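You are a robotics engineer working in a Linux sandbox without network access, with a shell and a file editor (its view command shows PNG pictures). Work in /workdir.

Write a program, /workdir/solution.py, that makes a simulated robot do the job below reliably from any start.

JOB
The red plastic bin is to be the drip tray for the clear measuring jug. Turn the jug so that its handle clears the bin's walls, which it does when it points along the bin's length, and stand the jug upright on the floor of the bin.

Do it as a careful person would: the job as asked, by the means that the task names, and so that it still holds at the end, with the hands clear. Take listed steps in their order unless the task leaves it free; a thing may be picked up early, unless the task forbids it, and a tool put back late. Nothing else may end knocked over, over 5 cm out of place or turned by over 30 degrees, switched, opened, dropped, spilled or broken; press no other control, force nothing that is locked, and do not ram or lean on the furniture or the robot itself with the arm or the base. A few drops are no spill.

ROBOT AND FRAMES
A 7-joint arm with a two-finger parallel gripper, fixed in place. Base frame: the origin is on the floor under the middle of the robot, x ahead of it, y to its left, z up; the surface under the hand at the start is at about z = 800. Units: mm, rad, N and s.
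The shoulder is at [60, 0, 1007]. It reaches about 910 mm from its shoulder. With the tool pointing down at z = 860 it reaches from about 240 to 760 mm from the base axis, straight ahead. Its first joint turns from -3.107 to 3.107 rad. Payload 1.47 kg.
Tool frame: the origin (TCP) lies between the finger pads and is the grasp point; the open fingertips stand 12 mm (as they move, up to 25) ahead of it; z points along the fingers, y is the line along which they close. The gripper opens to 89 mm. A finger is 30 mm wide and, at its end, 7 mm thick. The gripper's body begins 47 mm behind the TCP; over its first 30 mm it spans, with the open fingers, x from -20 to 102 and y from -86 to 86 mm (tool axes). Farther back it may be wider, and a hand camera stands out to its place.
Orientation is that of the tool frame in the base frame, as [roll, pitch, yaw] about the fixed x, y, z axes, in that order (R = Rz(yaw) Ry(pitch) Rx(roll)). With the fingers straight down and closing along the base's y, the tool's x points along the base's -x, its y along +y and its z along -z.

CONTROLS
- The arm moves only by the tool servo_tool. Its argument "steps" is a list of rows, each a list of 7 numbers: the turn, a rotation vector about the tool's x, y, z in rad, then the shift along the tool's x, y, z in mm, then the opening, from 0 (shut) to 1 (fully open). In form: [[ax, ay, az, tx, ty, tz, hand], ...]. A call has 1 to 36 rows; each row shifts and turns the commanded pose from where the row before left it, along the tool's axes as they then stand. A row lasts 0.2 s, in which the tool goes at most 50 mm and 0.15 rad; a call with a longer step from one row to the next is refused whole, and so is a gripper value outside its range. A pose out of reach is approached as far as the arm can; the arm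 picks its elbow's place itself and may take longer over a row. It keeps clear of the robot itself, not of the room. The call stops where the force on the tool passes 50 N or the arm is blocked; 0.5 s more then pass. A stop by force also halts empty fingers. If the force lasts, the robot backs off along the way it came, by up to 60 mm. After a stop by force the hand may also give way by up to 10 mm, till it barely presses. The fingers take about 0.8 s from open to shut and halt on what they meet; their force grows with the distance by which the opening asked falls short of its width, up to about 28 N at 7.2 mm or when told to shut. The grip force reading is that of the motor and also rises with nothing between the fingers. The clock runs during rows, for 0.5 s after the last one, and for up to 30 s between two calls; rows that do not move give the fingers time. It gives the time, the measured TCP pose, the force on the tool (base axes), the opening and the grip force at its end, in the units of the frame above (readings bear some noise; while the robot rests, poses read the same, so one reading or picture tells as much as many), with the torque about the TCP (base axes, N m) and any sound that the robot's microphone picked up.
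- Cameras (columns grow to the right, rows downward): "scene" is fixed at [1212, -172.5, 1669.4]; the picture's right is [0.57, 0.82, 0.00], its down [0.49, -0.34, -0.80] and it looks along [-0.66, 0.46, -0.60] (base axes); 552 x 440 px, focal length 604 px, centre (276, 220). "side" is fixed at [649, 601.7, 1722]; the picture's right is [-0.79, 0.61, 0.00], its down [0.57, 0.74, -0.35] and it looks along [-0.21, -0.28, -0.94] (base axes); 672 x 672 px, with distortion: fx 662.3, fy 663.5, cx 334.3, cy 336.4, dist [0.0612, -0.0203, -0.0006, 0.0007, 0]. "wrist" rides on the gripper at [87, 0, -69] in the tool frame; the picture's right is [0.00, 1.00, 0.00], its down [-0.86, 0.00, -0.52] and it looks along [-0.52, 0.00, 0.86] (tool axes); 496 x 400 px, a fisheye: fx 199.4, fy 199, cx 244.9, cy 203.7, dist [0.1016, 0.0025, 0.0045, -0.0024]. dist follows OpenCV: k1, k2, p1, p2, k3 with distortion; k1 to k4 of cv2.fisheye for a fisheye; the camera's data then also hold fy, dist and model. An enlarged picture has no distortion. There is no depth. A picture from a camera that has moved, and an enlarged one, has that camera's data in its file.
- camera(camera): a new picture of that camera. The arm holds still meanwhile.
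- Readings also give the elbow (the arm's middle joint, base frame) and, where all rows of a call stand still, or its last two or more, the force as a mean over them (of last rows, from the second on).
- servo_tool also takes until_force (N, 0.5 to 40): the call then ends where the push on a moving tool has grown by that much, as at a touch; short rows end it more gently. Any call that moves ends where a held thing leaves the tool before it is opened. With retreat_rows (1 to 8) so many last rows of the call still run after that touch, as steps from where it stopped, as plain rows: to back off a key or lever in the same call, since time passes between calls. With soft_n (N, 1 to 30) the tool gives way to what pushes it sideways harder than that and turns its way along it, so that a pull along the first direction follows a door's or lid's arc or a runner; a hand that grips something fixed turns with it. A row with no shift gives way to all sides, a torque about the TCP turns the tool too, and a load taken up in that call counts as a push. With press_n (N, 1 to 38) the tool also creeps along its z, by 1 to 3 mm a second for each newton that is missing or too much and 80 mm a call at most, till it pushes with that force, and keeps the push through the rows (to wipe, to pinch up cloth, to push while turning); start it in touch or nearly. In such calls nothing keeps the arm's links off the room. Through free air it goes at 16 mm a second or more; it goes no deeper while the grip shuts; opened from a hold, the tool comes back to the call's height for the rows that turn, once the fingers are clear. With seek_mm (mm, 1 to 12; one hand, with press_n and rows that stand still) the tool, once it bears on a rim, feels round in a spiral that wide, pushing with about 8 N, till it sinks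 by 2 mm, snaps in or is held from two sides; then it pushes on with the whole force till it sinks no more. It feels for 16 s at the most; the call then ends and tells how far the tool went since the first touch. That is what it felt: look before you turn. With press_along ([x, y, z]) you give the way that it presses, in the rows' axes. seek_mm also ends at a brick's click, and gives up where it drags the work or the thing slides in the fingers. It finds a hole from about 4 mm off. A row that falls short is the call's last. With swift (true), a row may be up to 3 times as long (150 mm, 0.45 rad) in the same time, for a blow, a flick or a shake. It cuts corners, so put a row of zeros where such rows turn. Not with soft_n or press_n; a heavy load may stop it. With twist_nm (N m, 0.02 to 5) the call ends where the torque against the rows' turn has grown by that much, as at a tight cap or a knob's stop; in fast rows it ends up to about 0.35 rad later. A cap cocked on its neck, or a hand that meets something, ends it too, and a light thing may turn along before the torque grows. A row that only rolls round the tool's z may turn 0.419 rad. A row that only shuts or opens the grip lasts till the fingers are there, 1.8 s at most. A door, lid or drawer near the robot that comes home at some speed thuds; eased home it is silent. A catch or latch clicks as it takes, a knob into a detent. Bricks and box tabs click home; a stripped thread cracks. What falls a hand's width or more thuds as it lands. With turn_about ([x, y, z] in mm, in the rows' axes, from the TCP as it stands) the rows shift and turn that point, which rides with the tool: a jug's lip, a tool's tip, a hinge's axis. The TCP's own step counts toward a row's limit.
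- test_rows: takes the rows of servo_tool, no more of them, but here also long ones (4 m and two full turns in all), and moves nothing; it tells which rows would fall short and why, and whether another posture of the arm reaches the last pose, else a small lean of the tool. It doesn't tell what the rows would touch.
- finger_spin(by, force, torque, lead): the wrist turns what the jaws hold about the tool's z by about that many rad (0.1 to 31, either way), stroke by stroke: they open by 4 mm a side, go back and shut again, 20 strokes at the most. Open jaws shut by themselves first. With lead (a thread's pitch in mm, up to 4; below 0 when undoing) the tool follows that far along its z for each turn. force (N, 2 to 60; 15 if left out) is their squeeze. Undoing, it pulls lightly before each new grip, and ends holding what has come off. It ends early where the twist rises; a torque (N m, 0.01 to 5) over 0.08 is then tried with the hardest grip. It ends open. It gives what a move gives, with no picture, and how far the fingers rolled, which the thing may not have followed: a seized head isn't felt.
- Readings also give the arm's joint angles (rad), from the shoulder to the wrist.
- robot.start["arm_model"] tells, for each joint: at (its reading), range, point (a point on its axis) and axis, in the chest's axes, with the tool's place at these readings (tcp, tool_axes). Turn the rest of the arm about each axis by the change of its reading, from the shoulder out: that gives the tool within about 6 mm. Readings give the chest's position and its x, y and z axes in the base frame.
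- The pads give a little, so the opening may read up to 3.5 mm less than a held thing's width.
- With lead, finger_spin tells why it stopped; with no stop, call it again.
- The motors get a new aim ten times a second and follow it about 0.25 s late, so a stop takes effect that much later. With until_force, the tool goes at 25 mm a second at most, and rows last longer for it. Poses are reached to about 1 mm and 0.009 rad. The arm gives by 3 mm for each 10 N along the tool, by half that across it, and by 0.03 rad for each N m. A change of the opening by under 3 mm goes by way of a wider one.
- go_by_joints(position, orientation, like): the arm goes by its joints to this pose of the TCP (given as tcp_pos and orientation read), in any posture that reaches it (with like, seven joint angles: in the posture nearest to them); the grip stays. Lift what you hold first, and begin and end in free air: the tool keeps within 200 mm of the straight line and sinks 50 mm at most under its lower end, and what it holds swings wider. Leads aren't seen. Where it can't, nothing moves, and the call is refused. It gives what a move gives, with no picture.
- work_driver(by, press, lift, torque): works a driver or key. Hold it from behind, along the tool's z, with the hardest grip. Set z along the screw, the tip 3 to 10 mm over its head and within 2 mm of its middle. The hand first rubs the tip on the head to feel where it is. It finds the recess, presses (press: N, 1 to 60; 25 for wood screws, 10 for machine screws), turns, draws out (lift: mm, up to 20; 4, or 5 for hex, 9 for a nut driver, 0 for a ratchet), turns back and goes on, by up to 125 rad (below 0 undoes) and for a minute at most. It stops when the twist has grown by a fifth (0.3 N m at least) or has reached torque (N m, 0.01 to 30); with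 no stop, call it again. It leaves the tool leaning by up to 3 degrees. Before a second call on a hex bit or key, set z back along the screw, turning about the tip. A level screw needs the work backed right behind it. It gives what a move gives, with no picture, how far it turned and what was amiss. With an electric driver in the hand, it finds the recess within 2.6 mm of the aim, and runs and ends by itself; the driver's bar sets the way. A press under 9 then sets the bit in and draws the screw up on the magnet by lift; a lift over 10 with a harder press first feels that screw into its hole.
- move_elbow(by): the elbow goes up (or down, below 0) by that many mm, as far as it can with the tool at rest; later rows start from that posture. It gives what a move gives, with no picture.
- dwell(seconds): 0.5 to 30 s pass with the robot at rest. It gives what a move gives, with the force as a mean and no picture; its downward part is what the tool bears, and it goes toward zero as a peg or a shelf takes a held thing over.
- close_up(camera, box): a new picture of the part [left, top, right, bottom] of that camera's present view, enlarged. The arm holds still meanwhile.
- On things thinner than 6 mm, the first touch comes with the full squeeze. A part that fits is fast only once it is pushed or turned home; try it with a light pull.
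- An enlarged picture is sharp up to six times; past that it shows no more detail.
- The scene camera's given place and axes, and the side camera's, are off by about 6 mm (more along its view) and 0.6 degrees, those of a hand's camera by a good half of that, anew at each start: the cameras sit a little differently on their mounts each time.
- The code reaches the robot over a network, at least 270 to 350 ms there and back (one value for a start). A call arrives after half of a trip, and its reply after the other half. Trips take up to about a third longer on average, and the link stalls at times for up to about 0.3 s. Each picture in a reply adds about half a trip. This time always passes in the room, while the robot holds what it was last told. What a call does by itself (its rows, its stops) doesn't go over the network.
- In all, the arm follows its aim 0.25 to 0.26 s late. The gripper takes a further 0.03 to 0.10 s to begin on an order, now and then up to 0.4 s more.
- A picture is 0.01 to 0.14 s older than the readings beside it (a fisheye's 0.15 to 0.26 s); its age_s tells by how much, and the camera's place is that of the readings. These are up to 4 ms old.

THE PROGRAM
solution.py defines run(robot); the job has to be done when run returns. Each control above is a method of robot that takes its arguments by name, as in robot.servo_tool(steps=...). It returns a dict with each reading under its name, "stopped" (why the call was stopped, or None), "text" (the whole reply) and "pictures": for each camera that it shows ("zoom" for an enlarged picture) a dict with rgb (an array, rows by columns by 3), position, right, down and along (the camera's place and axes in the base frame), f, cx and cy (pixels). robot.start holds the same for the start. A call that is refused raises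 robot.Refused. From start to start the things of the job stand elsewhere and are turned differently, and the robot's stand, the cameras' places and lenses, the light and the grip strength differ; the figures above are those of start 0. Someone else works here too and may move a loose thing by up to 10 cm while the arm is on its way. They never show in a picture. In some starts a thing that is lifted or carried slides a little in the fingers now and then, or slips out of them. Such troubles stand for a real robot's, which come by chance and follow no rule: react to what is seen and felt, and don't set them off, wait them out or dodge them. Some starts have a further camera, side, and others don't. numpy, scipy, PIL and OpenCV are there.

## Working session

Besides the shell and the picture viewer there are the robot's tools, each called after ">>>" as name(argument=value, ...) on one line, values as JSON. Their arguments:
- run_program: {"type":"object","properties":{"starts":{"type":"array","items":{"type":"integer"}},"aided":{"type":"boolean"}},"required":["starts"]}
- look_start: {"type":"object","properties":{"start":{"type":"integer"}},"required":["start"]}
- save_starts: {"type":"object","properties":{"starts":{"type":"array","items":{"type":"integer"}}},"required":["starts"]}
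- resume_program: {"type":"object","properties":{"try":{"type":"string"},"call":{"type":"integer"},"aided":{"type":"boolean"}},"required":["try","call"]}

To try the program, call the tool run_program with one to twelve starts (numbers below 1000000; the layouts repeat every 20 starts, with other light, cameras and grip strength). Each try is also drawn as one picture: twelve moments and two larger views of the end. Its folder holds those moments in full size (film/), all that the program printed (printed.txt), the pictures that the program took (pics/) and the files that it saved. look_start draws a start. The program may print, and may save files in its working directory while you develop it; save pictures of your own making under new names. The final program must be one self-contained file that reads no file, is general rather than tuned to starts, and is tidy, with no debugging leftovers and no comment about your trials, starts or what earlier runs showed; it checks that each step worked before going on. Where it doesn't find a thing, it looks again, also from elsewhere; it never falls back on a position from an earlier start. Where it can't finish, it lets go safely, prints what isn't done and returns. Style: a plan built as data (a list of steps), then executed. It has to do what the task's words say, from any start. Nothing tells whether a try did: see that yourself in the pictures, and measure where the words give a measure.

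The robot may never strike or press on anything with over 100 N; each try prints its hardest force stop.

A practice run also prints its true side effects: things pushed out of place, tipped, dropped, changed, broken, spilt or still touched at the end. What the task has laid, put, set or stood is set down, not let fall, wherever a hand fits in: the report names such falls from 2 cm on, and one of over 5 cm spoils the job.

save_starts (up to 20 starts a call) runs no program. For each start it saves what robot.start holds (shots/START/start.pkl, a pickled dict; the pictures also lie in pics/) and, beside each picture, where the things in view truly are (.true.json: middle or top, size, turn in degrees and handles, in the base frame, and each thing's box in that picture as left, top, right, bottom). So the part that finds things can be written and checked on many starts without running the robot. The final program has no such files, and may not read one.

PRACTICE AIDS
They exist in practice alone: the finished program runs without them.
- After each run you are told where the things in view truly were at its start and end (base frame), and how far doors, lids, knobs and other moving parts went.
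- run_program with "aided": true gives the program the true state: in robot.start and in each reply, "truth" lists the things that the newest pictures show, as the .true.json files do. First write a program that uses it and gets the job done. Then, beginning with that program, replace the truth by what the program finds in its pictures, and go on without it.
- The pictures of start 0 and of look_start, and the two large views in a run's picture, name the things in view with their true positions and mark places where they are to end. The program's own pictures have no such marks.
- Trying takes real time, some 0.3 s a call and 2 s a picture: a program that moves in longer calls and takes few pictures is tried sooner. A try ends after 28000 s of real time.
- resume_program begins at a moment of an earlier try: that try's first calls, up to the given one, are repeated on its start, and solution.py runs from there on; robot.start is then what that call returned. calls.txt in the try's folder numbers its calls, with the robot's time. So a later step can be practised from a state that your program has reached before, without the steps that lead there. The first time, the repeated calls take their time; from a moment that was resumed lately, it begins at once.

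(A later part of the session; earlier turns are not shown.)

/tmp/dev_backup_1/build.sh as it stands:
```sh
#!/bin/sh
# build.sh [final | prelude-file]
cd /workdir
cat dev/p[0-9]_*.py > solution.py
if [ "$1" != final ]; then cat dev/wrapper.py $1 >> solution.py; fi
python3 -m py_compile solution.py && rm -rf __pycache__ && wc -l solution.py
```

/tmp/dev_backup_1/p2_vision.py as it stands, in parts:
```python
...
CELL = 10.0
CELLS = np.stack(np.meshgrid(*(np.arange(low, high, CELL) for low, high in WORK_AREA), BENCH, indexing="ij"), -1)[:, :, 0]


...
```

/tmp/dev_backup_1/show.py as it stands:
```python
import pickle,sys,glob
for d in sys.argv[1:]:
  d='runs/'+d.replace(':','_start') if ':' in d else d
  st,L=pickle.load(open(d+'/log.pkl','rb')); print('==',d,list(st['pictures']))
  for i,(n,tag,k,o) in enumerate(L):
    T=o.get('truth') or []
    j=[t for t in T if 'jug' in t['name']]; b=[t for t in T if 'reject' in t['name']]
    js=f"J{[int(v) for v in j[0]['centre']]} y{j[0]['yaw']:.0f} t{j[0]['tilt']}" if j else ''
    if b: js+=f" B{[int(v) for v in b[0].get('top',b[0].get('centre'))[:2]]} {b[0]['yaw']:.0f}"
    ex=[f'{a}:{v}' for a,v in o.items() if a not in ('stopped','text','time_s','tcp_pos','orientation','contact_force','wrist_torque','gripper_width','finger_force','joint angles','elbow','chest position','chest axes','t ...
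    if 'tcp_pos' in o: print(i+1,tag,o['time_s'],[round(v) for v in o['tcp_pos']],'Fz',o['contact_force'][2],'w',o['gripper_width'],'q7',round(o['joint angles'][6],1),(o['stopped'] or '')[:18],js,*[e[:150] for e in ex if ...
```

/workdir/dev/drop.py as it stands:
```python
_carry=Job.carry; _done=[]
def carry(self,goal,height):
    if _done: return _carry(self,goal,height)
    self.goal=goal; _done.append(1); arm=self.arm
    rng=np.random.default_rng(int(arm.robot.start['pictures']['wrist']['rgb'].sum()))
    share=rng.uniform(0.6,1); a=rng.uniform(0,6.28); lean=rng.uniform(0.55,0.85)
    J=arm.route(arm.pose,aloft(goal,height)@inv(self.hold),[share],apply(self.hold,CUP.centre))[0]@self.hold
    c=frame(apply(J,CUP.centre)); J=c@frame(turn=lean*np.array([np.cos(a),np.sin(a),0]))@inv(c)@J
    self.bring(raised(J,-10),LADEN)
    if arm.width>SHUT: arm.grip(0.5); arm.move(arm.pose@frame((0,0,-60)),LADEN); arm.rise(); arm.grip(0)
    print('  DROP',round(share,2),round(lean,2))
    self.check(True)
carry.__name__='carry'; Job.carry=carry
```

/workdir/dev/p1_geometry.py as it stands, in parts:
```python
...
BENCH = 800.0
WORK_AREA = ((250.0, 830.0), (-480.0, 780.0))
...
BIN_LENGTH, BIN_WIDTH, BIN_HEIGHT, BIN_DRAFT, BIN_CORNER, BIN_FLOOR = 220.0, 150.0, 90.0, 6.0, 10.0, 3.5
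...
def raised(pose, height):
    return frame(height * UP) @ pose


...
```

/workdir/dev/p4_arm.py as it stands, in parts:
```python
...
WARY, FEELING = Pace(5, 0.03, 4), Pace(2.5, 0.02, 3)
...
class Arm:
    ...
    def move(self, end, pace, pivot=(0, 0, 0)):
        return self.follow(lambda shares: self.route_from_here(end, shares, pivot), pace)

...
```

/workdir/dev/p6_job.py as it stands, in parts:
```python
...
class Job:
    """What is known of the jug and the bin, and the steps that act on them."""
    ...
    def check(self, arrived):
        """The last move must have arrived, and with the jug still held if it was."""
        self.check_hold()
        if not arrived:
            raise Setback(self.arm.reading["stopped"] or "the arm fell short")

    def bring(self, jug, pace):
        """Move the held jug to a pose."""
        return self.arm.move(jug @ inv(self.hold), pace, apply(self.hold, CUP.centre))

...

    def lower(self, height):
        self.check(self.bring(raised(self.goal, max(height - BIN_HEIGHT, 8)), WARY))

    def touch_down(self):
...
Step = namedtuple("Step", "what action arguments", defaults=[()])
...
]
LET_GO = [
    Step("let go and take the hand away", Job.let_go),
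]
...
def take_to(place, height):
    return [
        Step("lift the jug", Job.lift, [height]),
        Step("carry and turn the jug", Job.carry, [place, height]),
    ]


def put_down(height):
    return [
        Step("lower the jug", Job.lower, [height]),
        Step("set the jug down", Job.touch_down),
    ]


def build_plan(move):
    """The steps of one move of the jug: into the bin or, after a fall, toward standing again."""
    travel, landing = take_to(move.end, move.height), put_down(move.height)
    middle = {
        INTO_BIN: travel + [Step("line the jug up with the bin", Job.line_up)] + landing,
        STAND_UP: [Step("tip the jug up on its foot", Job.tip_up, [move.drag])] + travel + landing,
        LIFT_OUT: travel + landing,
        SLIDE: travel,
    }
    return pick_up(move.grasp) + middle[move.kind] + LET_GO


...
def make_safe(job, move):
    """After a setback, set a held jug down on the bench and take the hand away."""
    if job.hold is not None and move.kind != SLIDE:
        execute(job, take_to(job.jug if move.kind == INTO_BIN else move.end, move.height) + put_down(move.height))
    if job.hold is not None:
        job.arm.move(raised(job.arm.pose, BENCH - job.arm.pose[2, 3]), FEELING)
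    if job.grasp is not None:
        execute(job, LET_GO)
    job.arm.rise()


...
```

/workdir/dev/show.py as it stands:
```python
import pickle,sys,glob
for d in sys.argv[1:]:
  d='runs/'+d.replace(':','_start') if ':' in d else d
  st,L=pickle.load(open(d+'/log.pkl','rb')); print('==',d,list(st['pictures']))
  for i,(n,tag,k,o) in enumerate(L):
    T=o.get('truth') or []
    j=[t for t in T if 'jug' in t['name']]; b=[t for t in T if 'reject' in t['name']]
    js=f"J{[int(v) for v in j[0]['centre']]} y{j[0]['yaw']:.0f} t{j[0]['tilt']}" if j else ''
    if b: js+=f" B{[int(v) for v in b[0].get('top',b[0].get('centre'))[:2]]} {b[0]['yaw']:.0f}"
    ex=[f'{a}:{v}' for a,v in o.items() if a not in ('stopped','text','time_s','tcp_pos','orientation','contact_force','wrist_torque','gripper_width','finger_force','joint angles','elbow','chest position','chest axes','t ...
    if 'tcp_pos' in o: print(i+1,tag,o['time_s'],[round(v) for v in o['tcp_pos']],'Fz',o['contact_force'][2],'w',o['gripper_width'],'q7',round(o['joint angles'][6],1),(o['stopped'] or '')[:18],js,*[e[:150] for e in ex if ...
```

```bash
cd /workdir; cut -c1-150 runs/015_start7/debug.txt; python3 dev/show.py 015:7 | grep -v find_ | cut -c1-130 | sed -n 1,70p
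```

```text
  [9] search_jug 1v 0.16 [397.0, 61.0, 800.0] yaw 176 tilt 0 (1s)
  [13] search_jug 3v 0.56 [456.0, 103.0, 849.0] yaw -55 tilt 86 (9s)
  [14] fit_bin 0.55 [426.0, 342.0, 800.0] yaw 74 tilt 0 (2s)
  [15] move h8 d45 grasp 182 cost 8.1 effort 3.3+0.0 lean 76>52 end [457.0, 104.0, 800.0] yaw -81 tilt 0 ok True 
Moving the jug up onto its foot.
  [18] again 0.34 gap [0.73 0.01]
  [21] again 0.33 gap [0.38 0.  ]
Could not tip the jug up on its foot: stopped in row 18: the force on the tool changed by as much as was asked; the commanded pose now lies on the row
  [26] fit_held_jug 0.27 nominal 0.02 gap [12.13  0.07] (1s)
  [35] search_jug 1v 0.60 [456.0, 107.0, 800.0] yaw -76 tilt 0 (1s)
  [36] fit_bin 0.70 [428.0, 342.0, 800.0] yaw 75 tilt 0 (2s)
  [37] move h120 d0 grasp 120 cost 0.3 effort 0.0+0.0 lean 11>11 end [433.0, 359.0, 804.0] yaw -105 tilt 0 ok True 
Moving the jug into the bin.
  [40] again 0.48 gap [1.54 0.01]
  [43] again 0.39 gap [0.25 0.01]
Could not lift the jug: the jug has slipped out.
  [50] search_jug 1v 0.16 [434.0, 279.0, 800.0] yaw 34 tilt 0 (1s)
  [54] search_jug 3v 0.44 [512.0, 111.0, 848.0] yaw -52 tilt 86 (9s)
  [55] fit_bin 0.65 [428.0, 343.0, 800.0] yaw 74 tilt 0 (2s)
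  [56] move h170 d0 grasp 198 cost 8.0 effort 35.0+0.6 lean 12>12 end [420.0, -172.0, 851.0] yaw 1 tilt 86 ok True 
Moving the jug out to a free spot.
  [59] again 0.51 gap [0.92 0.  ]
  [62] again 0.39 gap [0.74 0.  ]
  [65] fit_held_jug 0.03 nominal -0.02 gap [28.43  0.19] (1s)
Could not lower the jug: stopped in row 9: the force on the tool changed by as much as was asked; the commanded pose now lies on the row's line, as fa
  [69] fit_held_jug 0.20 nominal -0.01 gap [33.87  0.19] (2s)
Could not lower the jug: stopped in row 10: the force on the tool changed by as much as was asked; the commanded pose now lies on the row's line, as f
  [76] search_jug 1v 0.13 [516.0, -101.0, 800.0] yaw 7 tilt 0 (1s)
  [80] search_jug 3v 0.34 [570.0, -166.0, 849.0] yaw -158 tilt 86 (9s)
  [80] search_jug 3v 0.33 [570.0, -166.0, 849.0] yaw -153 tilt 86 (21s)
  [81] fit_bin 0.70 [429.0, 342.0, 800.0] yaw 75 tilt 0 (2s)
  [82] move h120 d90 grasp 121 cost 0.7 effort 1.5+0.0 lean 73>20 end [460.0, -140.0, 800.0] yaw -120 tilt 0 ok True 
Moving the jug up onto its foot.
  [85] again 0.15 gap [1.16 0.01]
Could not bring the hand to the jug: the jug is not seen where it was.
  [88] search_jug 1v 0.18 [571.0, -93.0, 800.0] yaw 62 tilt 0 (1s)
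  [92] search_jug 3v 0.35 [570.0, -166.0, 849.0] yaw 17 tilt 86 (9s)
  [92] search_jug 3v 0.34 [570.0, -166.0, 849.0] yaw 17 tilt 87 (21s)
  [93] fit_bin 0.70 [427.0, 342.0, 800.0] yaw 74 tilt 0 (2s)
  [94] move h120 d45 grasp 25 cost 0.8 effort 2.3+0.0 lean 84>11 end [470.0, -100.0, 800.0] yaw 30 tilt 0 ok True 
Moving the jug up onto its foot.
  [97] again 0.27 gap [1.66 0.01]
  [100] again 0.21 gap [1.33 0.  ]
  [105] fit_held_jug 0.33 nominal 0.28 gap [1.8  0.04] (1s)
  [113] search_jug 1v 0.51 [471.0, -99.0, 800.0] yaw 29 tilt 0 (1s)
  [114] fit_bin 0.70 [427.0, 344.0, 800.0] yaw 75 tilt 0 (2s)
  [115] move h120 d0 grasp 45 cost 0.3 effort 0.0+0.0 lean 11>11 end [422.0, 326.0, 804.0] yaw 75 tilt 0 ok True 
Moving the jug into the bin.
  [118] again 0.01 gap [10.86  0.02]
Could not bring the hand to the jug: the jug is not seen where it was.
  [121] search_jug 1v 0.38 [504.0, -29.0, 800.0] yaw 30 tilt 0 (1s)
  [125] search_jug 3v 0.36 [505.0, -29.0, 800.0] yaw 29 tilt 0 (9s)
  [125] search_jug 3v 0.34 [506.0, -32.0, 801.0] yaw 30 tilt 1 (21s)
  [126] fit_bin 0.76 [428.0, 342.0, 800.0] yaw 74 tilt 0 (2s)
  [127] move h120 d0 grasp 147 cost 0.3 effort 0.0+0.0 lean 11>11 end [423.0, 324.0, 804.0] yaw 74 tilt 0 ok True 
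Moving the jug into the bin.
  [130] again 0.43 gap [0.61 0.02]
  [133] again 0.36 gap [1.59 0.03]
  [136] fit_held_jug 0.30 nominal 0.17 gap [6.05 0.02] (1s)
  [138] fit_held_jug 0.35 nominal 0.33 gap [0.76 0.01] (1s)
  [138] fit_bin 0.56 [424.0, 344.0, 800.0] yaw 74 tilt 0 (1s)
  [146] search_jug 1v 0.44 [418.0, 327.0, 800.0] yaw 71 tilt 0 (1s)
  [147] fit_bin 0.60 [425.0, 344.0, 800.0] yaw 74 tilt 0 (2s)
Done: the jug stands in the bin, its handle along the bin's length.
== runs/015_start7 []
1  88.4 [349, 58, 1065] Fz 0.1 w 88.8 q7 -0.2  J[405, 49, 848] y-56 t86 B[426, 344] -16
16 approach 148.7 [303, -2, 1067] Fz 0.7 w 48.5 q7 -0.7  J[405, 49, 848] y-56 t86 B[426, 344] -16
17 approach 155.8 [301, -2, 918] Fz 0.1 w 48.5 q7 -1.2  J[405, 49, 848] y-56 t86 B[426, 344] -16
19 reach_in 158.4 [301, -1, 918] Fz 0.4 w 48.5 q7 -1.2  J[405, 49, 848] y-56 t86 B[426, 344] -16
20 reach_in 161.5 [340, 27, 915] Fz -0.5 w 48.5 q7 -1.2  J[405, 49, 848] y-56 t86 B[426, 344] -16
22 pinch 164.8 [340, 27, 915] Fz 0.1 w 7.8 q7 -1.2  J[406, 47, 850] y-55 t85 B[426, 344] -16
23 tip_up 170.2 [404, 72, 976] Fz -1.6 w 7.5 q7 -0.2  J[426, 62, 883] y-69 t47 B[426, 344] -16
24 tip_up 174.7 [458, 112, 975] Fz 0.4 w 6.3 q7 0.3 stopped in row 18: J[440, 79, 881] y-74 t18 B[426, 344] -16
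25 lift 175.9 [458, 112, 977] Fz -1.5 w 6.3 q7 0.3  J[440, 79, 883] y-74 t18 B[426, 344] -16
27 carry 181.2 [498, 144, 957] Fz -1.8 w 5.9 q7 0.6  J[461, 90, 880] y-75 t1 B[426, 344] -16
28 lower 182.5 [497, 146, 959] Fz -2.5 w 5.9 q7 0.6  J[461, 92, 881] y-75 t1 B[426, 344] -16
29 touch_down 184.4 [497, 146, 951] Fz -0.5 w 5.9 q7 0.6 stopped in row 5:  J[460, 92, 873] y-75 t1 B[426, 344] -16
30 touch_down 185.8 [497, 145, 951] Fz -0.8 w 5.9 q7 0.6 stopped in row 3:  J[460, 91, 873] y-75 t1 B[426, 344] -16
31 let_go 187.5 [497, 145, 951] Fz 0.3 w 35.7 q7 0.6  J[459, 92, 872] y-76 t0 B[426, 344] -16
32 let_go 190.5 [493, 147, 1000] Fz -0.2 w 35.7 q7 0.7  J[459, 92, 872] y-76 t0 B[426, 344] -16
33 let_go 192.2 [494, 147, 1060] Fz 0.4 w 35.7 q7 0.7  J[459, 92, 872] y-76 t0 B[426, 344] -16
38 approach 203.9 [512, 99, 1042] Fz 0.8 w 48.7 q7 -1.3  J[459, 92, 872] y-76 t0 B[426, 344] -16
39 approach 207.0 [512, 101, 992] Fz -0.7 w 48.7 q7 -1.4  J[459, 92, 872] y-76 t0 B[426, 344] -16
41 reach_in 209.8 [511, 101, 993] Fz -0.3 w 48.7 q7 -1.4  J[459, 92, 872] y-76 t0 B[426, 344] -16
42 reach_in 213.9 [511, 101, 919] Fz -0.1 w 48.7 q7 -1.5  J[459, 92, 872] y-76 t0 B[426, 344] -16
44 pinch 217.1 [511, 101, 919] Fz 1.1 w 6.0 q7 -1.5  J[460, 95, 873] y-79 t0 B[426, 344] -16
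45 lift 219.3 [510, 103, 1040] Fz 0.2 w 0.1 q7 -1.3  J[572, 163, 867] y-58 t76 B[426, 344] -16 heard:thud
57 approach 278.5 [634, 63, 1045] Fz -0.3 w 27.9 q7 -0.8  J[578, 142, 851] y-52 t86 B[426, 344] -16
58 approach 285.2 [632, 65, 905] Fz 0.4 w 27.9 q7 -0.9  J[578, 142, 851] y-52 t86 B[426, 344] -16
60 reach_in 288.0 [632, 65, 906] Fz 0.2 w 27.9 q7 -0.9  J[578, 142, 851] y-52 t86 B[426, 344] -16
61 reach_in 291.7 [627, 78, 847] Fz 0.7 w 27.9 q7 -0.9  J[578, 142, 851] y-52 t86 B[426, 344] -16
63 pinch 294.9 [627, 78, 847] Fz -0.5 w 9.4 q7 -0.9  J[576, 141, 851] y-50 t86 B[426, 344] -16
64 lift 297.4 [626, 79, 1022] Fz -2.2 w 22.2 q7 -0.8  J[615, 97, 921] y-56 t89 B[426, 344] -16
66 carry 302.5 [518, -102, 1019] Fz -0.6 w 22.2 q7 -1.9  J[496, -100, 918] y-1 t90 B[426, 344] -16
67 lower 305.2 [518, -101, 984] Fz -0.6 w 22.2 q7 -1.9 stopped in row 9:  J[497, -99, 884] y-3 t89 B[426, 344] -16
68 lift 306.7 [518, -100, 1020] Fz -1.4 w 22.2 q7 -1.9  J[496, -98, 919] y-3 t89 B[426, 344] -16
70 carry 310.4 [517, -100, 1020] Fz -1.6 w 22.2 q7 -1.9  J[495, -99, 919] y0 t90 B[426, 344] -16
71 lower 313.1 [518, -101, 985] Fz -1.8 w 22.2 q7 -1.9 stopped in row 10: J[496, -100, 884] y-1 t90 B[426, 344] -16
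72 lower 314.6 [517, -100, 985] Fz -1.8 w 22.2 q7 -1.9 stopped in row 3:  J[495, -99, 884] y-1 t90 B[426, 344] -16
73 let_go 316.1 [517, -100, 984] Fz -0.1 w 28.4 q7 -1.9  J[565, -92, 851] y17 t86 B[426, 344] -16
74 let_go 319.8 [529, -104, 1043] Fz -1.3 w 28.4 q7 -1.9  J[563, -93, 851] y17 t86 B[426, 344] -16
83 approach 373.9 [537, 24, 1068] Fz 0.5 w 48.4 q7 0.1  J[563, -93, 851] y17 t86 B[426, 344] -16
84 approach 381.3 [540, 22, 908] Fz 0.1 w 48.4 q7 0.5  J[563, -93, 851] y17 t86 B[426, 344] -16
86 approach 385.2 [540, 21, 1070] Fz -0.1 w 48.4 q7 0.1  J[563, -93, 851] y17 t86 B[426, 344] -16
95 approach 439.5 [508, 13, 1074] Fz 0.3 w 48.4 q7 0.8  J[563, -93, 851] y17 t86 B[426, 344] -16
96 approach 447.0 [509, 11, 918] Fz -0.4 w 48.4 q7 1.2  J[563, -93, 851] y17 t86 B[426, 344] -16
98 reach_in 450.0 [506, 11, 915] Fz 0.3 w 48.4 q7 1.3  J[563, -93, 851] y17 t86 B[426, 344] -16
99 reach_in 454.1 [529, -60, 912] Fz -0.5 w 48.4 q7 1.2  J[563, -93, 851] y17 t86 B[426, 344] -16
101 pinch 457.5 [529, -59, 912] Fz 0.4 w 6.2 q7 1.2  J[562, -92, 852] y18 t86 B[426, 344] -16
102 tip_up 462.9 [549, -128, 960] Fz -1.8 w 6.2 q7 0.6  J[570, -116, 888] y25 t48 B[426, 344] -16
103 tip_up 468.3 [571, -200, 942] Fz -0.9 w 6.2 q7 -0.5  J[579, -148, 886] y28 t11 B[426, 344] -16
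104 lift 470.4 [571, -200, 1058] Fz -1.9 w 6.2 q7 -0.5  J[579, -147, 1003] y28 t11 B[426, 344] -16
106 carry 474.4 [479, -155, 1037] Fz -1.4 w 6.2 q7 -0.7  J[483, -93, 992] y29 t0 B[426, 344] -16
107 lower 479.1 [477, -156, 950] Fz -1.0 w 6.2 q7 -0.7  J[482, -94, 905] y29 t1 B[426, 344] -16
108 touch_down 483.1 [480, -155, 918] Fz -0.8 w 6.2 q7 -0.7 stopped in row 16: J[484, -93, 873] y29 t1 B[426, 344] -16
109 let_go 484.8 [480, -155, 918] Fz -0.2 w 35.8 q7 -0.7  J[483, -92, 872] y30 t0 B[426, 344] -16
110 let_go 488.9 [480, -156, 991] Fz 0.1 w 35.8 q7 -0.7  J[483, -92, 872] y30 t0 B[426, 344] -16
111 let_go 490.5 [481, -155, 1041] Fz 0.7 w 35.8 q7 -0.7  J[483, -92, 872] y30 t0 B[426, 344] -16
116 approach 499.4 [497, -150, 1043] Fz 0.1 w 48.7 q7 -1.0  J[483, -92, 872] y30 t0 B[426, 344] -16
117 approach 502.4 [499, -148, 992] Fz 0.0 w 48.7 q7 -1.0  J[509, -38, 872] y30 t0 B[426, 344] -16
119 approach 505.4 [499, -149, 1042] Fz 0.1 w 48.7 q7 -1.0  J[517, -22, 872] y30 t0 B[426, 344] -16
128 approach 550.1 [478, 19, 1042] Fz 0.1 w 48.7 q7 -0.6  J[517, -22, 872] y30 t0 B[426, 344] -16
129 approach 553.2 [477, 19, 993] Fz -0.7 w 48.7 q7 -0.6  J[517, -22, 872] y30 t0 B[426, 344] -16
131 reach_in 555.9 [474, 18, 992] Fz 0.7 w 48.7 q7 -0.6  J[517, -22, 872] y30 t0 B[426, 344] -16
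132 reach_in 560.0 [475, 19, 920] Fz -0.6 w 48.7 q7 -0.6  J[517, -22, 872] y30 t0 B[426, 344] -16
134 pinch 563.3 [475, 19, 920] Fz 1.2 w 5.9 q7 -0.6  J[518, -20, 873] y32 t0 B[426, 344] -16
135 lift 565.3 [474, 20, 1040] Fz -1.6 w 6.7 q7 -0.6  J[515, -20, 988] y31 t2 B[426, 344] -16
137 carry 571.1 [368, 339, 1042] Fz -1.7 w 6.7 q7 -0.7  J[426, 339, 991] y74 t2 B[426, 344] -16
139 line_up 575.6 [367, 341, 1045] Fz -1.0 w 6.7 q7 -0.6  J[424, 340, 993] y74 t1 B[426, 344] -16
140 lower 580.2 [366, 340, 958] Fz -2.3 w 6.7 q7 -0.6  J[423, 339, 906] y73 t1 B[426, 344] -16
141 touch_down 584.0 [366, 341, 929] Fz 0.7 w 6.7 q7 -0.6 stopped in row 14: J[423, 340, 877] y73 t1 B[426, 344] -16
142 let_go 586.0 [366, 342, 929] Fz 0.5 w 36.0 q7 -0.6  J[423, 339, 876] y72 t0 B[426, 344] -16
143 let_go 590.1 [365, 340, 1002] Fz 0.4 w 36.0 q7 -0.6  J[423, 339, 876] y72 t0 B[426, 344] -16
144 let_go 591.6 [365, 340, 1041] Fz -0.6 w 36.0 q7 -0.6  J[423, 339, 876] y72 t0 B[426, 344] -16
```

View /workdir/runs/015_start7/film.png

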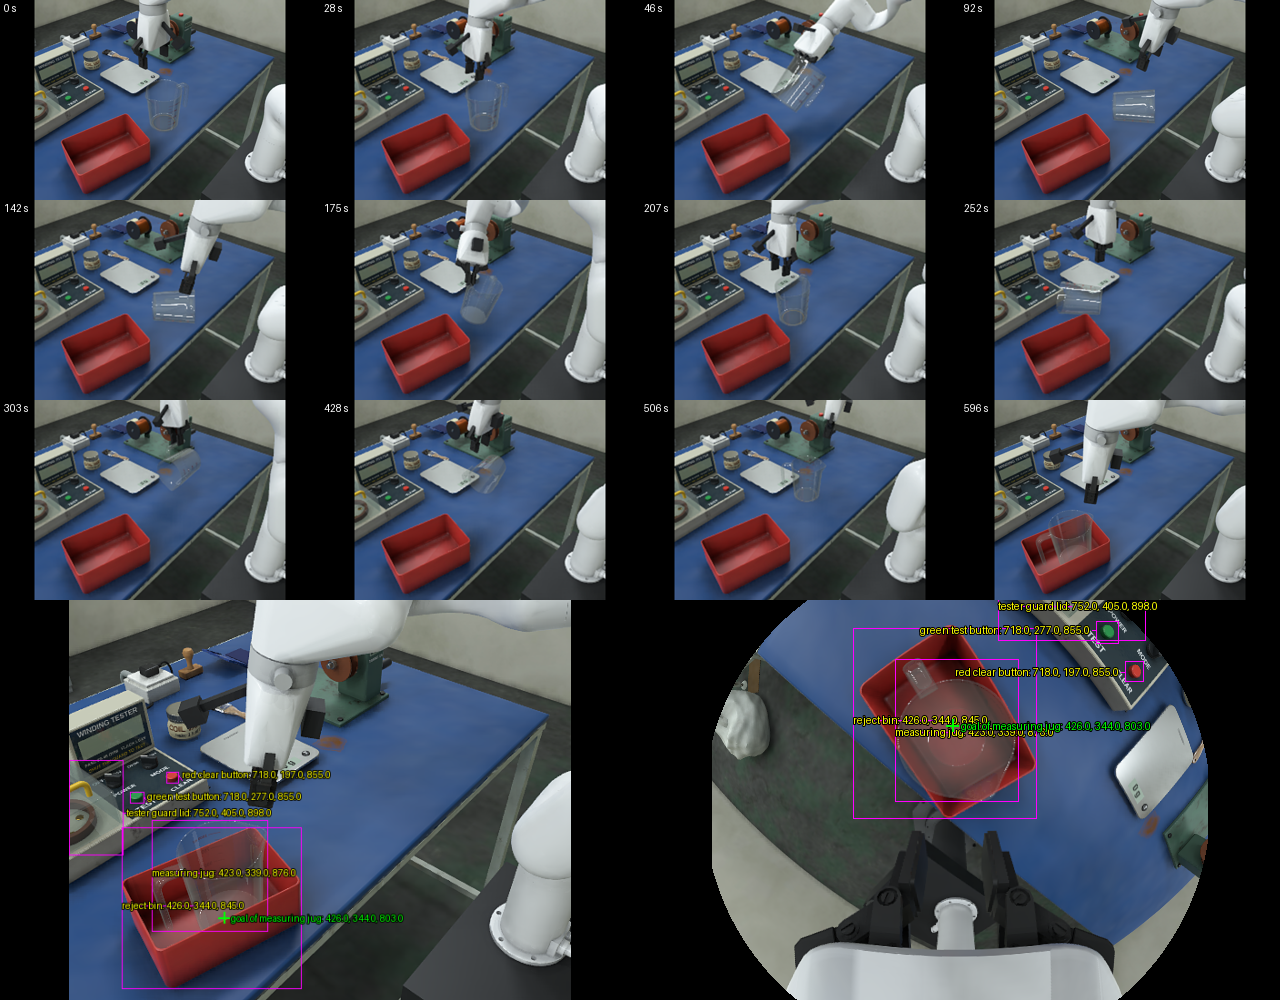

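```bash
cd /workdir; cat > dev/ed.py <<'E'
def edit(p,*pairs):
    s=open(p).read()
    for old,new in pairs:
        assert s.count(old)==1,(p,old,s.count(old))
        s=s.replace(old,new)
    open(p,'w').write(s)
E
python3 - <<'E'
exec(open('dev/ed.py').read())
edit('dev/p6_job.py',
('''    def lower(self, height):
        self.check(self.bring(raised(self.goal, max(height - BIN_HEIGHT, 8)), WARY))
''','''    def lower(self):
        self.check(self.bring(raised(self.goal, 30), WARY))
'''),
('''def put_down(height):
    return [
        Step("lower the jug", Job.lower, [height]),
        Step("set the jug down", Job.touch_down),
    ]


''',''),
('''LET_GO = [
''','''ENTER_BIN = [
    Step("line the jug up with the bin", Job.line_up),
    Step("lower the jug into the bin", Job.lower),
]
SET_DOWN = [
    Step("set the jug down", Job.touch_down),
]
LET_GO = [
'''),
('''    travel, landing = take_to(move.end, move.height), put_down(move.height)
''','''    travel = take_to(move.end, move.height)
'''),
('''travel + [Step("line the jug up with the bin", Job.line_up)] + landing,''','''travel + ENTER_BIN + SET_DOWN,'''),
('''[move.drag])] + travel + landing,''','''[move.drag])] + travel + SET_DOWN,'''),
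('''LIFT_OUT: travel + landing''','''LIFT_OUT: travel + SET_DOWN'''),
(''' + put_down(move.height))''',''' + SET_DOWN)'''))
edit('dev/p1_geometry.py') 
edit('dev/p2_vision.py',('''CELLS = np.stack(np.meshgrid(*(np.arange(low, high, CELL) for low, high in WORK_AREA), BENCH, indexing="ij"), -1)[:, :, 0]
''','''CELLS = np.stack(np.meshgrid(*(np.arange(*ends, CELL) for ends in WORK_AREA), BENCH, indexing="ij"), -1)[:, :, 0]
'''))
E
dev/build.sh dev/drop.py; cat dev/res.py dev/out.sh
```

```text
1113 solution.py
"""compact truth-based result of aided dev runs"""
import sys,glob,pickle,numpy as np
for d in sorted(glob.glob(f'/workdir/runs/{sys.argv[1]}_*')):
    print('==',d[14:]); 
    for l in open(d+'/debug.txt'):
        if l.startswith('  ') and not any(k in l for k in ('3v','DROP')) and not ('move grasp' in l and 'True' in l): continue
        print(l.rstrip()[:135])
#!/bin/sh
for d in /workdir/runs/$1_*; do echo "== $d"; cut -c1-${2:-170} $d/debug.txt; done
```

>>> run_program(starts=[0,1,3,9], aided=true)

```text
start 0: the program ran to its end; ended at 145 s after 51 calls; force stops 0; side effects: none; picture: runs/017_start0/film.png
truly, at the start (base frame, mm): measuring jug middle [600.0, 232.0, 872.0], turned -157.0 degrees; reject bin top [464.0, 593.0, 803.0], turned 80.0 degrees
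truly, at the end (base frame, mm): measuring jug middle [465.0, 592.0, 876.0], turned 169.0 degrees; reject bin top [464.0, 594.0, 803.0], turned 80.0 degrees; reject bin middle [464.0, 594.0, 845.0], turned 80.0 degrees
truly, parts that move: red clear button slides from 0 (shut) to 4 (open) mm: -0 at the start, -0 to -0 on the way, -0 at the end; green test button slides from 0 (shut) to 4 (open) mm: -0 at the start, -0 to -0 on the way, -0 at the end; bench scale tare button slides from 0 (shut) to 2 (open) mm: -0 at the start, -0 to -0 on the way, -0 at the end; tester mode dial turns from -35 (shut) to 35 (open) degrees: -35 at the start, -35 to -35 on the way, -35 at the end; tester power dial turns from -35 (shut) to 35 (open) degrees: -35 at the start, -35 to -35 on the way, -35 at the end; tester guard lid turns from 0 (shut) to 92 (open) degrees: -0 at the start, -0 to -0 on the way, -0 at the end; coil former turns from 0 (shut) to 360 (open) degrees: 0 at the start, 0 to 0 on the way, 0 at the end
Moving the jug into the bin.
Could not carry and turn the jug: the jug has slipped out.
Moving the jug into the bin.
Done: the jug stands in the bin, its handle along the bin's length.

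start 1: the program ran to its end; ended at 141 s after 55 calls; force stops 0; side effects: none; picture: runs/017_start1/film.png
truly, at the start (base frame, mm): measuring jug middle [451.0, -137.0, 872.0], turned -91.0 degrees; reject bin top [427.0, 554.0, 803.0], turned -155.0 degrees; bench scale tare button middle [664.0, -70.0, 819.0], slid to -0.0 (shut 0.0, open 2.0); bench scale middle [750.0, -15.0, 809.0], turned -90.0 degrees
truly, at the end (base frame, mm): measuring jug middle [424.0, 549.0, 876.0], turned 114.0 degrees; reject bin top [423.0, 553.0, 803.0], turned -155.0 degrees; reject bin middle [423.0, 553.0, 845.0], turned -155.0 degrees
truly, parts that move: bench scale tare button slides from 0 (shut) to 2 (open) mm: -0 at the start, -0 to -0 on the way, -0 at the end; red clear button slides from 0 (shut) to 4 (open) mm: -0 at the start, -0 to -0 on the way, -0 at the end; coil former turns from 0 (shut) to 360 (open) degrees: 0 at the start, 0 to 0 on the way, 0 at the end; winder crank turns from 0 (shut) to 360 (open) degrees: 0 at the start, 0 to 0 on the way, 0 at the end; tester guard lid turns from 0 (shut) to 92 (open) degrees: -0 at the start, -0 to -0 on the way, -0 at the end; green test button slides from 0 (shut) to 4 (open) mm: -0 at the start, -0 to -0 on the way, -0 at the end
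Moving the jug into the bin.
Moving the jug into the bin.
Done: the jug stands in the bin, its handle along the bin's length.

start 3: the program ran to its end; ended at 104 s after 47 calls; force stops 0; side effects: none; picture: runs/017_start3/film.png
truly, at the start (base frame, mm): measuring jug middle [418.0, -16.0, 872.0], turned -141.0 degrees; reject bin top [402.0, 316.0, 803.0], turned 90.0 degrees; bench scale tare button middle [614.0, -20.0, 819.0], slid to -0.0 (shut 0.0, open 2.0); coil former middle [700.0, -235.0, 930.0], turned to 0.0 degrees (shut 0.0, open 360.0); bench scale middle [700.0, 35.0, 809.0], turned -90.0 degrees; counter reset button middle [700.0, -320.0, 980.0], slid to -0.0 (shut 0.0, open 4.0)
truly, at the end (base frame, mm): measuring jug middle [405.0, 320.0, 876.0], turned 178.0 degrees; reject bin top [402.0, 316.0, 803.0], turned 90.0 degrees; reject bin middle [402.0, 316.0, 845.0], turned 90.0 degrees; red clear button middle [718.0, 247.0, 855.0], slid to -0.0 (shut 0.0, open 4.0); green test button middle [718.0, 327.0, 855.0], slid to -0.0 (shut 0.0, open 4.0)
truly, parts that move: bench scale tare button slides from 0 (shut) to 2 (open) mm: -0 at the start, -0 to -0 on the way, -0 at the end; coil former turns from 0 (shut) to 360 (open) degrees: 0 at the start, 0 to 0 on the way, 0 at the end; counter reset button slides from 0 (shut) to 4 (open) mm: -0 at the start, -0 to -0 on the way, -0 at the end; red clear button slides from 0 (shut) to 4 (open) mm: -0 at the start, -0 to -0 on the way, -0 at the end; winder crank turns from 0 (shut) to 360 (open) degrees: 0 at the start, 0 to 0 on the way, 0 at the end; tester mode dial turns from -35 (shut) to 35 (open) degrees: -35 at the start, -35 to -35 on the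 way, -35 at the end; green test button slides from 0 (shut) to 4 (open) mm: -0 at the start, -0 to -0 on the way, -0 at the end; tester guard lid turns from 0 (shut) to 92 (open) degrees: -0 at the start, -0 to -0 on the way, -0 at the end
Moving the jug into the bin.
Could not carry and turn the jug: the jug has slipped out.
Moving the jug into the bin.
Done: the jug stands in the bin, its handle along the bin's length.

start 9: the program ran to its end; ended at 287 s after 94 calls; force stops 0; side effects: reject bin was pushed out of place; picture: runs/017_start9/film.png
truly, at the start (base frame, mm): measuring jug middle [526.0, -146.0, 872.0], turned -71.0 degrees; reject bin top [616.0, 411.0, 803.0], turned 167.0 degrees; bench scale tare button middle [664.0, -70.0, 819.0], slid to -0.0 (shut 0.0, open 2.0); coil former middle [750.0, -285.0, 930.0], turned to 0.0 degrees (shut 0.0, open 360.0)
truly, at the end (base frame, mm): measuring jug middle [505.0, 64.0, 876.0], turned -84.0 degrees; reject bin top [506.0, 60.0, 803.0], turned -176.0 degrees; reject bin middle [506.0, 60.0, 845.0], turned -176.0 degrees; red clear button middle [768.0, 197.0, 855.0], slid to -0.0 (shut 0.0, open 4.0); bench scale tare button middle [664.0, -70.0, 819.0], slid to -0.0 (shut 0.0, open 2.0); green test button middle [768.0, 277.0, 855.0], slid to -0.0 (shut 0.0, open 4.0)
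truly, parts that move: bench scale tare button slides from 0 (shut) to 2 (open) mm: -0 at the start, -0 to -0 on the way, -0 at the end; coil former turns from 0 (shut) to 360 (open) degrees: 0 at the start, 0 to 0 on the way, 0 at the end; red clear button slides from 0 (shut) to 4 (open) mm: -0 at the start, -0 to -0 on the way, -0 at the end; feed spool turns from 0 (shut) to 360 (open) degrees: 0 at the start, 0 to 0 on the way, 0 at the end; tester mode dial turns from -35 (shut) to 35 (open) degrees: -35 at the start, -35 to -35 on the way, -35 at the end; green test button slides from 0 (shut) to 4 (open) mm: -0 at the start, -0 to -0 on the way, -0 at the end; tester guard lid turns from 0 (shut) to 92 (open) degrees: -0 at the start, -0 to -0 on the way, -0 at the end; tester power dial turns from -35 (shut) to 35 (open) degrees: -35 at the start, -35 to -35 on the way, -35 at the end
Moving the jug into the bin.
Could not bring the hand to the jug: the jug is not seen where it was.
Moving the jug into the bin.
Could not lower the jug into the bin: stopped in row 17: the force on the tool changed by as much as was asked; the commanded pose now lies on the row's line, as far along as the tool got.
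Moving the jug up onto its foot.
Moving the jug into the bin.
Done: the jug stands in the bin, its handle along the bin's length.
```

```bash
cd /workdir; for s in 0 1 3 9; do echo == $s; grep -v "again\|fit_bin" runs/017_start$s/debug.txt | cut -c1-140; done;  python3 dev/show.py 017:9 | grep -v find_ | cut -c1-130 | sed -n 8,50p
```

```text
== 0
  [5] search_jug 1v 0.56 [612.0, 238.0, 800.0] yaw -157 tilt 0 (1s)
  [7] move h120 d0 grasp 120 cost 0.3 effort 0.0+3.5 lean 11>11 end [482.0, 585.0, 804.0] yaw 170 tilt 0 ok True 
Moving the jug into the bin.
  [16] fit_held_jug 0.33 nominal 0.24 gap [2.1  0.04] (2s)
  DROP 0.98 0.74
Could not carry and turn the jug: the jug has slipped out.
  [25] search_jug 1v 0.34 [447.0, 609.0, 800.0] yaw -124 tilt 0 (1s)
  [29] search_jug 3v 0.34 [447.0, 608.0, 800.0] yaw 99 tilt 0 (10s)
  [29] search_jug 3v 0.18 [387.0, 592.0, 844.0] yaw -136 tilt 65 (22s)
  [31] move h120 d0 grasp 112 cost 2.5 effort 0.0+1.0 lean 30>30 end [477.0, 590.0, 804.0] yaw 171 tilt 0 ok True 
Moving the jug into the bin.
  [40] fit_held_jug 0.29 nominal 0.20 gap [2.07 0.02] (2s)
  [42] fit_held_jug 0.35 nominal 0.30 gap [0.19 0.02] (1s)
  [50] search_jug 1v 0.49 [478.0, 588.0, 800.0] yaw 168 tilt 0 (1s)
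Done: the jug stands in the bin, its handle along the bin's length.
== 1
  [5] search_jug 1v 0.59 [450.0, -122.0, 800.0] yaw -91 tilt 0 (1s)
  [7] move h120 d0 grasp 147 cost 0.3 effort 0.0+0.0 lean 11>11 end [438.0, 537.0, 804.0] yaw 115 tilt 0 ok True 
Moving the jug into the bin.
  [16] fit_held_jug 0.32 nominal 0.18 gap [5.71 0.04] (2s)
  DROP 0.94 0.63
  [21] fit_held_jug 0.11 nominal -0.00 gap [30.31  0.26] (1s)
  [23] fit_held_jug 0.27 nominal 0.04 gap [43.1   0.26] (2s)
  [25] fit_held_jug 0.30 nominal 0.23 gap [3.32 0.04] (2s)
  [33] search_jug 1v 0.49 [435.0, 536.0, 800.0] yaw 159 tilt 0 (1s)
  [35] move h120 d0 grasp 126 cost 0.7 effort 0.3+0.1 lean 4>4 end [429.0, 536.0, 804.0] yaw 115 tilt 0 ok True 
Moving the jug into the bin.
  [44] fit_held_jug 0.37 nominal 0.27 gap [6.36 0.01] (2s)
  [46] fit_held_jug 0.37 nominal 0.26 gap [3.69 0.03] (2s)
  [54] search_jug 1v 0.48 [429.0, 535.0, 800.0] yaw 113 tilt 0 (1s)
Done: the jug stands in the bin, its handle along the bin's length.
== 3
  [5] search_jug 1v 0.58 [428.0, -6.0, 800.0] yaw -140 tilt 0 (1s)
  [7] move h120 d0 grasp 137 cost 0.3 effort 0.0+0.0 lean 11>11 end [417.0, 317.0, 804.0] yaw -180 tilt 0 ok True 
Moving the jug into the bin.
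  [16] fit_held_jug 0.25 nominal 0.23 gap [2.46 0.02] (2s)
  DROP 0.68 0.59
Could not carry and turn the jug: the jug has slipped out.
  [25] search_jug 1v 0.59 [459.0, 152.0, 800.0] yaw -168 tilt 0 (1s)
  [27] move h120 d0 grasp 55 cost 0.3 effort 0.0+0.0 lean 11>11 end [418.0, 315.0, 804.0] yaw 180 tilt 0 ok True 
Moving the jug into the bin.
  [36] fit_held_jug 0.34 nominal 0.18 gap [3.3  0.04] (2s)
  [38] fit_held_jug 0.33 nominal 0.33 gap [0.78 0.01] (1s)
  [46] search_jug 1v 0.44 [418.0, 321.0, 800.0] yaw 178 tilt 0 (1s)
Done: the jug stands in the bin, its handle along the bin's length.
== 9
  [5] search_jug 1v 0.58 [521.0, -133.0, 800.0] yaw -72 tilt 0 (1s)
  [7] move h120 d0 grasp 127 cost 0.3 effort 0.0+28.9 lean 11>11 end [611.0, 389.0, 804.0] yaw 76 tilt 0 ok True 
Moving the jug into the bin.
Could not bring the hand to the jug: the jug is not seen where it was.
  [13] search_jug 1v 0.46 [545.0, -50.0, 800.0] yaw -69 tilt 0 (1s)
  [15] move h120 d0 grasp 80 cost 1.2 effort 0.0+2.8 lean 4>4 end [620.0, 423.0, 804.0] yaw -103 tilt 0 ok True 
Moving the jug into the bin.
  [24] fit_held_jug 0.41 nominal 0.21 gap [3.95 0.05] (2s)
  DROP 0.76 0.7
  [29] fit_held_jug 0.03 nominal -0.01 gap [6.65 0.04] (2s)
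  [31] fit_held_jug 0.03 nominal 0.00 gap [5.574e+01 5.000e-02] (1s)
Could not lower the jug into the bin: stopped in row 17: the force on the tool changed by as much as was asked; the commanded pose now lies 
  [35] fit_held_jug 0.01 nominal 0.03 gap [19.36  0.17] (2s)
  [44] search_jug 1v 0.14 [512.0, 36.0, 800.0] yaw -80 tilt 0 (1s)
  [48] search_jug 3v 0.25 [448.0, 75.0, 850.0] yaw -85 tilt 73 (9s)
  [48] search_jug 3v 0.51 [466.0, 72.0, 861.0] yaw -81 tilt 49 (22s)
  [50] move h120 d45 grasp 83 cost 2.5 effort 1.6+0.0 lean 28>30 end [540.0, 310.0, 800.0] yaw -60 tilt 0 ok True 
Moving the jug up onto its foot.
  [60] fit_held_jug 0.34 nominal 0.10 gap [17.8   0.15] (1s)
  [68] search_jug 1v 0.61 [542.0, 309.0, 800.0] yaw -59 tilt 0 (1s)
  [70] move h120 d0 grasp 62 cost 0.3 effort 0.0+0.0 lean 11>11 end [507.0, 79.0, 804.0] yaw -86 tilt 0 ok True 
Moving the jug into the bin.
  [79] fit_held_jug 0.42 nominal 0.22 gap [3.31 0.06] (1s)
  [81] fit_held_jug 0.36 nominal 0.23 gap [4.86 0.05] (1s)
  [89] search_jug 1v 0.42 [504.0, 79.0, 800.0] yaw -84 tilt 0 (1s)
  [93] search_jug 3v 0.40 [505.0, 79.0, 800.0] yaw -84 tilt 0 (10s)
  [93] search_jug 3v 0.33 [494.0, 88.0, 806.0] yaw -84 tilt 6 (21s)
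Done: the jug stands in the bin, its handle along the bin's length.
20 reach_in 46.6 [519, -99, 919] Fz 0.1 w 48.8 q7 0.2  J[550, -62, 872] y-69 t0 B[616, 411] 167
22 pinch 49.9 [519, -99, 919] Fz -0.6 w 5.7 q7 0.2  J[551, -65, 872] y-72 t0 B[616, 411] 167
23 lift 52.1 [520, -99, 1038] Fz -1.7 w 5.7 q7 0.2  J[551, -65, 991] y-71 t1 B[616, 411] 167
25 carry 58.5 [536, 289, 1009] Fz -1.6 w 5.7 q7 2.2  J[599, 295, 990] y-101 t40 B[616, 411] 167
26 carry 60.1 [537, 289, 1009] Fz 0.0 w 44.1 q7 2.2  J[598, 265, 974] y-104 t21 B[616, 411] 167
27 carry 61.8 [500, 308, 1054] Fz 0.6 w 44.1 q7 2.1  J[562, 286, 960] y-99 t8 B[616, 411] 167
28 carry 63.6 [499, 307, 1053] Fz 0.8 w 3.1 q7 2.1  J[565, 349, 968] y-36 t9 B[616, 411] 167
30 line_up 70.3 [570, 399, 1040] Fz 0.0 w 3.1 q7 1.9  J[606, 470, 957] y-43 t37 B[614, 413] 167
32 line_up 75.0 [571, 404, 1038] Fz 0.4 w 3.1 q7 1.9  J[607, 474, 955] y-43 t37 B[611, 415] 168
33 lower 79.3 [571, 404, 970] Fz 1.5 w 2.8 q7 2.0 stopped in row 17: J[605, 472, 884] y-44 t34 B[605, 456] -177
34 lift 81.8 [572, 403, 1038] Fz 0.4 w 3.0 q7 1.9  J[600, 467, 946] y-46 t33 B[601, 456] -175
36 carry 89.2 [519, -97, 1038] Fz -0.7 w 3.0 q7 0.2  J[513, -19, 954] y-9 t34 B[517, 69] -173
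37 touch_down 90.8 [519, -97, 1037] Fz 0.7 w 3.0 q7 0.2 stopped in row 3:  J[512, -20, 952] y-10 t34 B[515, 65] -174
38 touch_down 92.3 [520, -97, 1036] Fz -0.2 w 3.0 q7 0.2 stopped in row 3:  J[513, -20, 951] y-10 t34 B[515, 64] -174
39 touch_down 93.9 [520, -97, 1035] Fz -0.3 w 3.0 q7 0.2 stopped in row 4:  J[512, -21, 950] y-10 t35 B[514, 62] -174
40 touch_down 95.4 [520, -97, 1034] Fz -1.0 w 3.0 q7 0.2 stopped in row 3:  J[512, -20, 949] y-10 t35 B[513, 62] -175
41 let_go 97.8 [519, -98, 1034] Fz 0.6 w 36.1 q7 0.2  J[522, -14, 938] y-14 t35 B[513, 61] -175
42 let_go 101.9 [518, -98, 1109] Fz 0.1 w 36.1 q7 0.2  J[522, 61, 907] y-81 t48 B[512, 61] -176
51 approach 149.8 [589, 35, 1050] Fz 0.2 w 48.8 q7 0.8  J[522, 61, 907] y-81 t48 B[512, 61] -176
52 approach 152.5 [588, 35, 1015] Fz 0.3 w 48.8 q7 0.9  J[522, 61, 907] y-81 t48 B[512, 61] -176
54 reach_in 155.3 [587, 32, 1016] Fz -0.5 w 48.8 q7 0.9  J[522, 61, 907] y-81 t48 B[512, 61] -176
55 reach_in 159.2 [534, 33, 970] Fz 0.5 w 48.8 q7 1.0  J[522, 61, 907] y-81 t48 B[512, 61] -176
57 pinch 162.8 [534, 33, 970] Fz 0.0 w 7.6 q7 1.0  J[522, 59, 908] y-81 t48 B[512, 61] -176
58 tip_up 168.5 [480, 31, 966] Fz -1.4 w 7.3 q7 0.8  J[513, 54, 909] y-80 t7 B[506, 60] -176
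59 lift 170.3 [482, 32, 1059] Fz -1.7 w 7.3 q7 0.7  J[515, 55, 1002] y-81 t7 B[506, 60] -176
61 carry 175.4 [519, 256, 1044] Fz -2.0 w 7.3 q7 0.9  J[545, 296, 993] y-59 t1 B[506, 60] -176
62 touch_down 181.9 [520, 256, 975] Fz -2.0 w 7.3 q7 1.1  J[546, 297, 924] y-59 t1 B[506, 60] -176
63 touch_down 187.4 [522, 255, 924] Fz 1.3 w 7.3 q7 1.3 stopped in row 23: J[548, 296, 873] y-59 t1 B[506, 60] -176
64 let_go 189.0 [522, 255, 924] Fz 0.5 w 35.6 q7 1.3  J[548, 297, 872] y-59 t0 B[506, 60] -176
65 let_go 192.8 [530, 252, 993] Fz -0.2 w 35.6 q7 1.0  J[548, 297, 872] y-59 t0 B[506, 60] -176
66 let_go 194.5 [530, 252, 1045] Fz -0.4 w 35.6 q7 0.9  J[548, 297, 872] y-59 t0 B[506, 60] -176
71 approach 205.1 [506, 266, 1042] Fz -0.7 w 48.6 q7 1.4  J[548, 297, 872] y-59 t0 B[506, 60] -176
72 approach 208.1 [506, 266, 994] Fz 0.9 w 48.6 q7 1.4  J[548, 297, 872] y-59 t0 B[506, 60] -176
74 reach_in 210.8 [504, 265, 993] Fz 0.1 w 48.6 q7 1.4  J[548, 297, 872] y-59 t0 B[506, 60] -176
75 reach_in 214.8 [505, 265, 918] Fz -0.4 w 48.6 q7 1.6  J[548, 297, 872] y-59 t0 B[506, 60] -176
77 pinch 218.5 [506, 265, 918] Fz -0.1 w 6.3 q7 1.6  J[549, 293, 873] y-63 t0 B[506, 60] -176
78 lift 220.5 [506, 264, 1040] Fz -1.2 w 6.1 q7 1.4  J[549, 292, 995] y-63 t0 B[506, 60] -176
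80 carry 225.3 [457, 57, 1036] Fz -1.9 w 6.1 q7 1.1  J[508, 65, 990] y-88 t1 B[506, 60] -176
82 line_up 230.2 [455, 53, 1037] Fz -1.7 w 6.1 q7 1.1  J[505, 64, 991] y-86 t1 B[506, 60] -176
83 lower 234.8 [455, 52, 952] Fz -1.7 w 6.1 q7 1.1  J[505, 64, 906] y-85 t1 B[506, 60] -176
84 touch_down 238.7 [455, 52, 923] Fz 0.1 w 6.1 q7 1.1 stopped in row 15: J[505, 64, 877] y-85 t1 B[506, 60] -176
85 let_go 240.4 [455, 52, 923] Fz -0.2 w 35.9 q7 1.1  J[505, 64, 876] y-84 t0 B[506, 60] -176
86 let_go 244.4 [458, 49, 996] Fz -0.6 w 35.9 q7 1.1  J[505, 64, 876] y-84 t0 B[506, 60] -176
```

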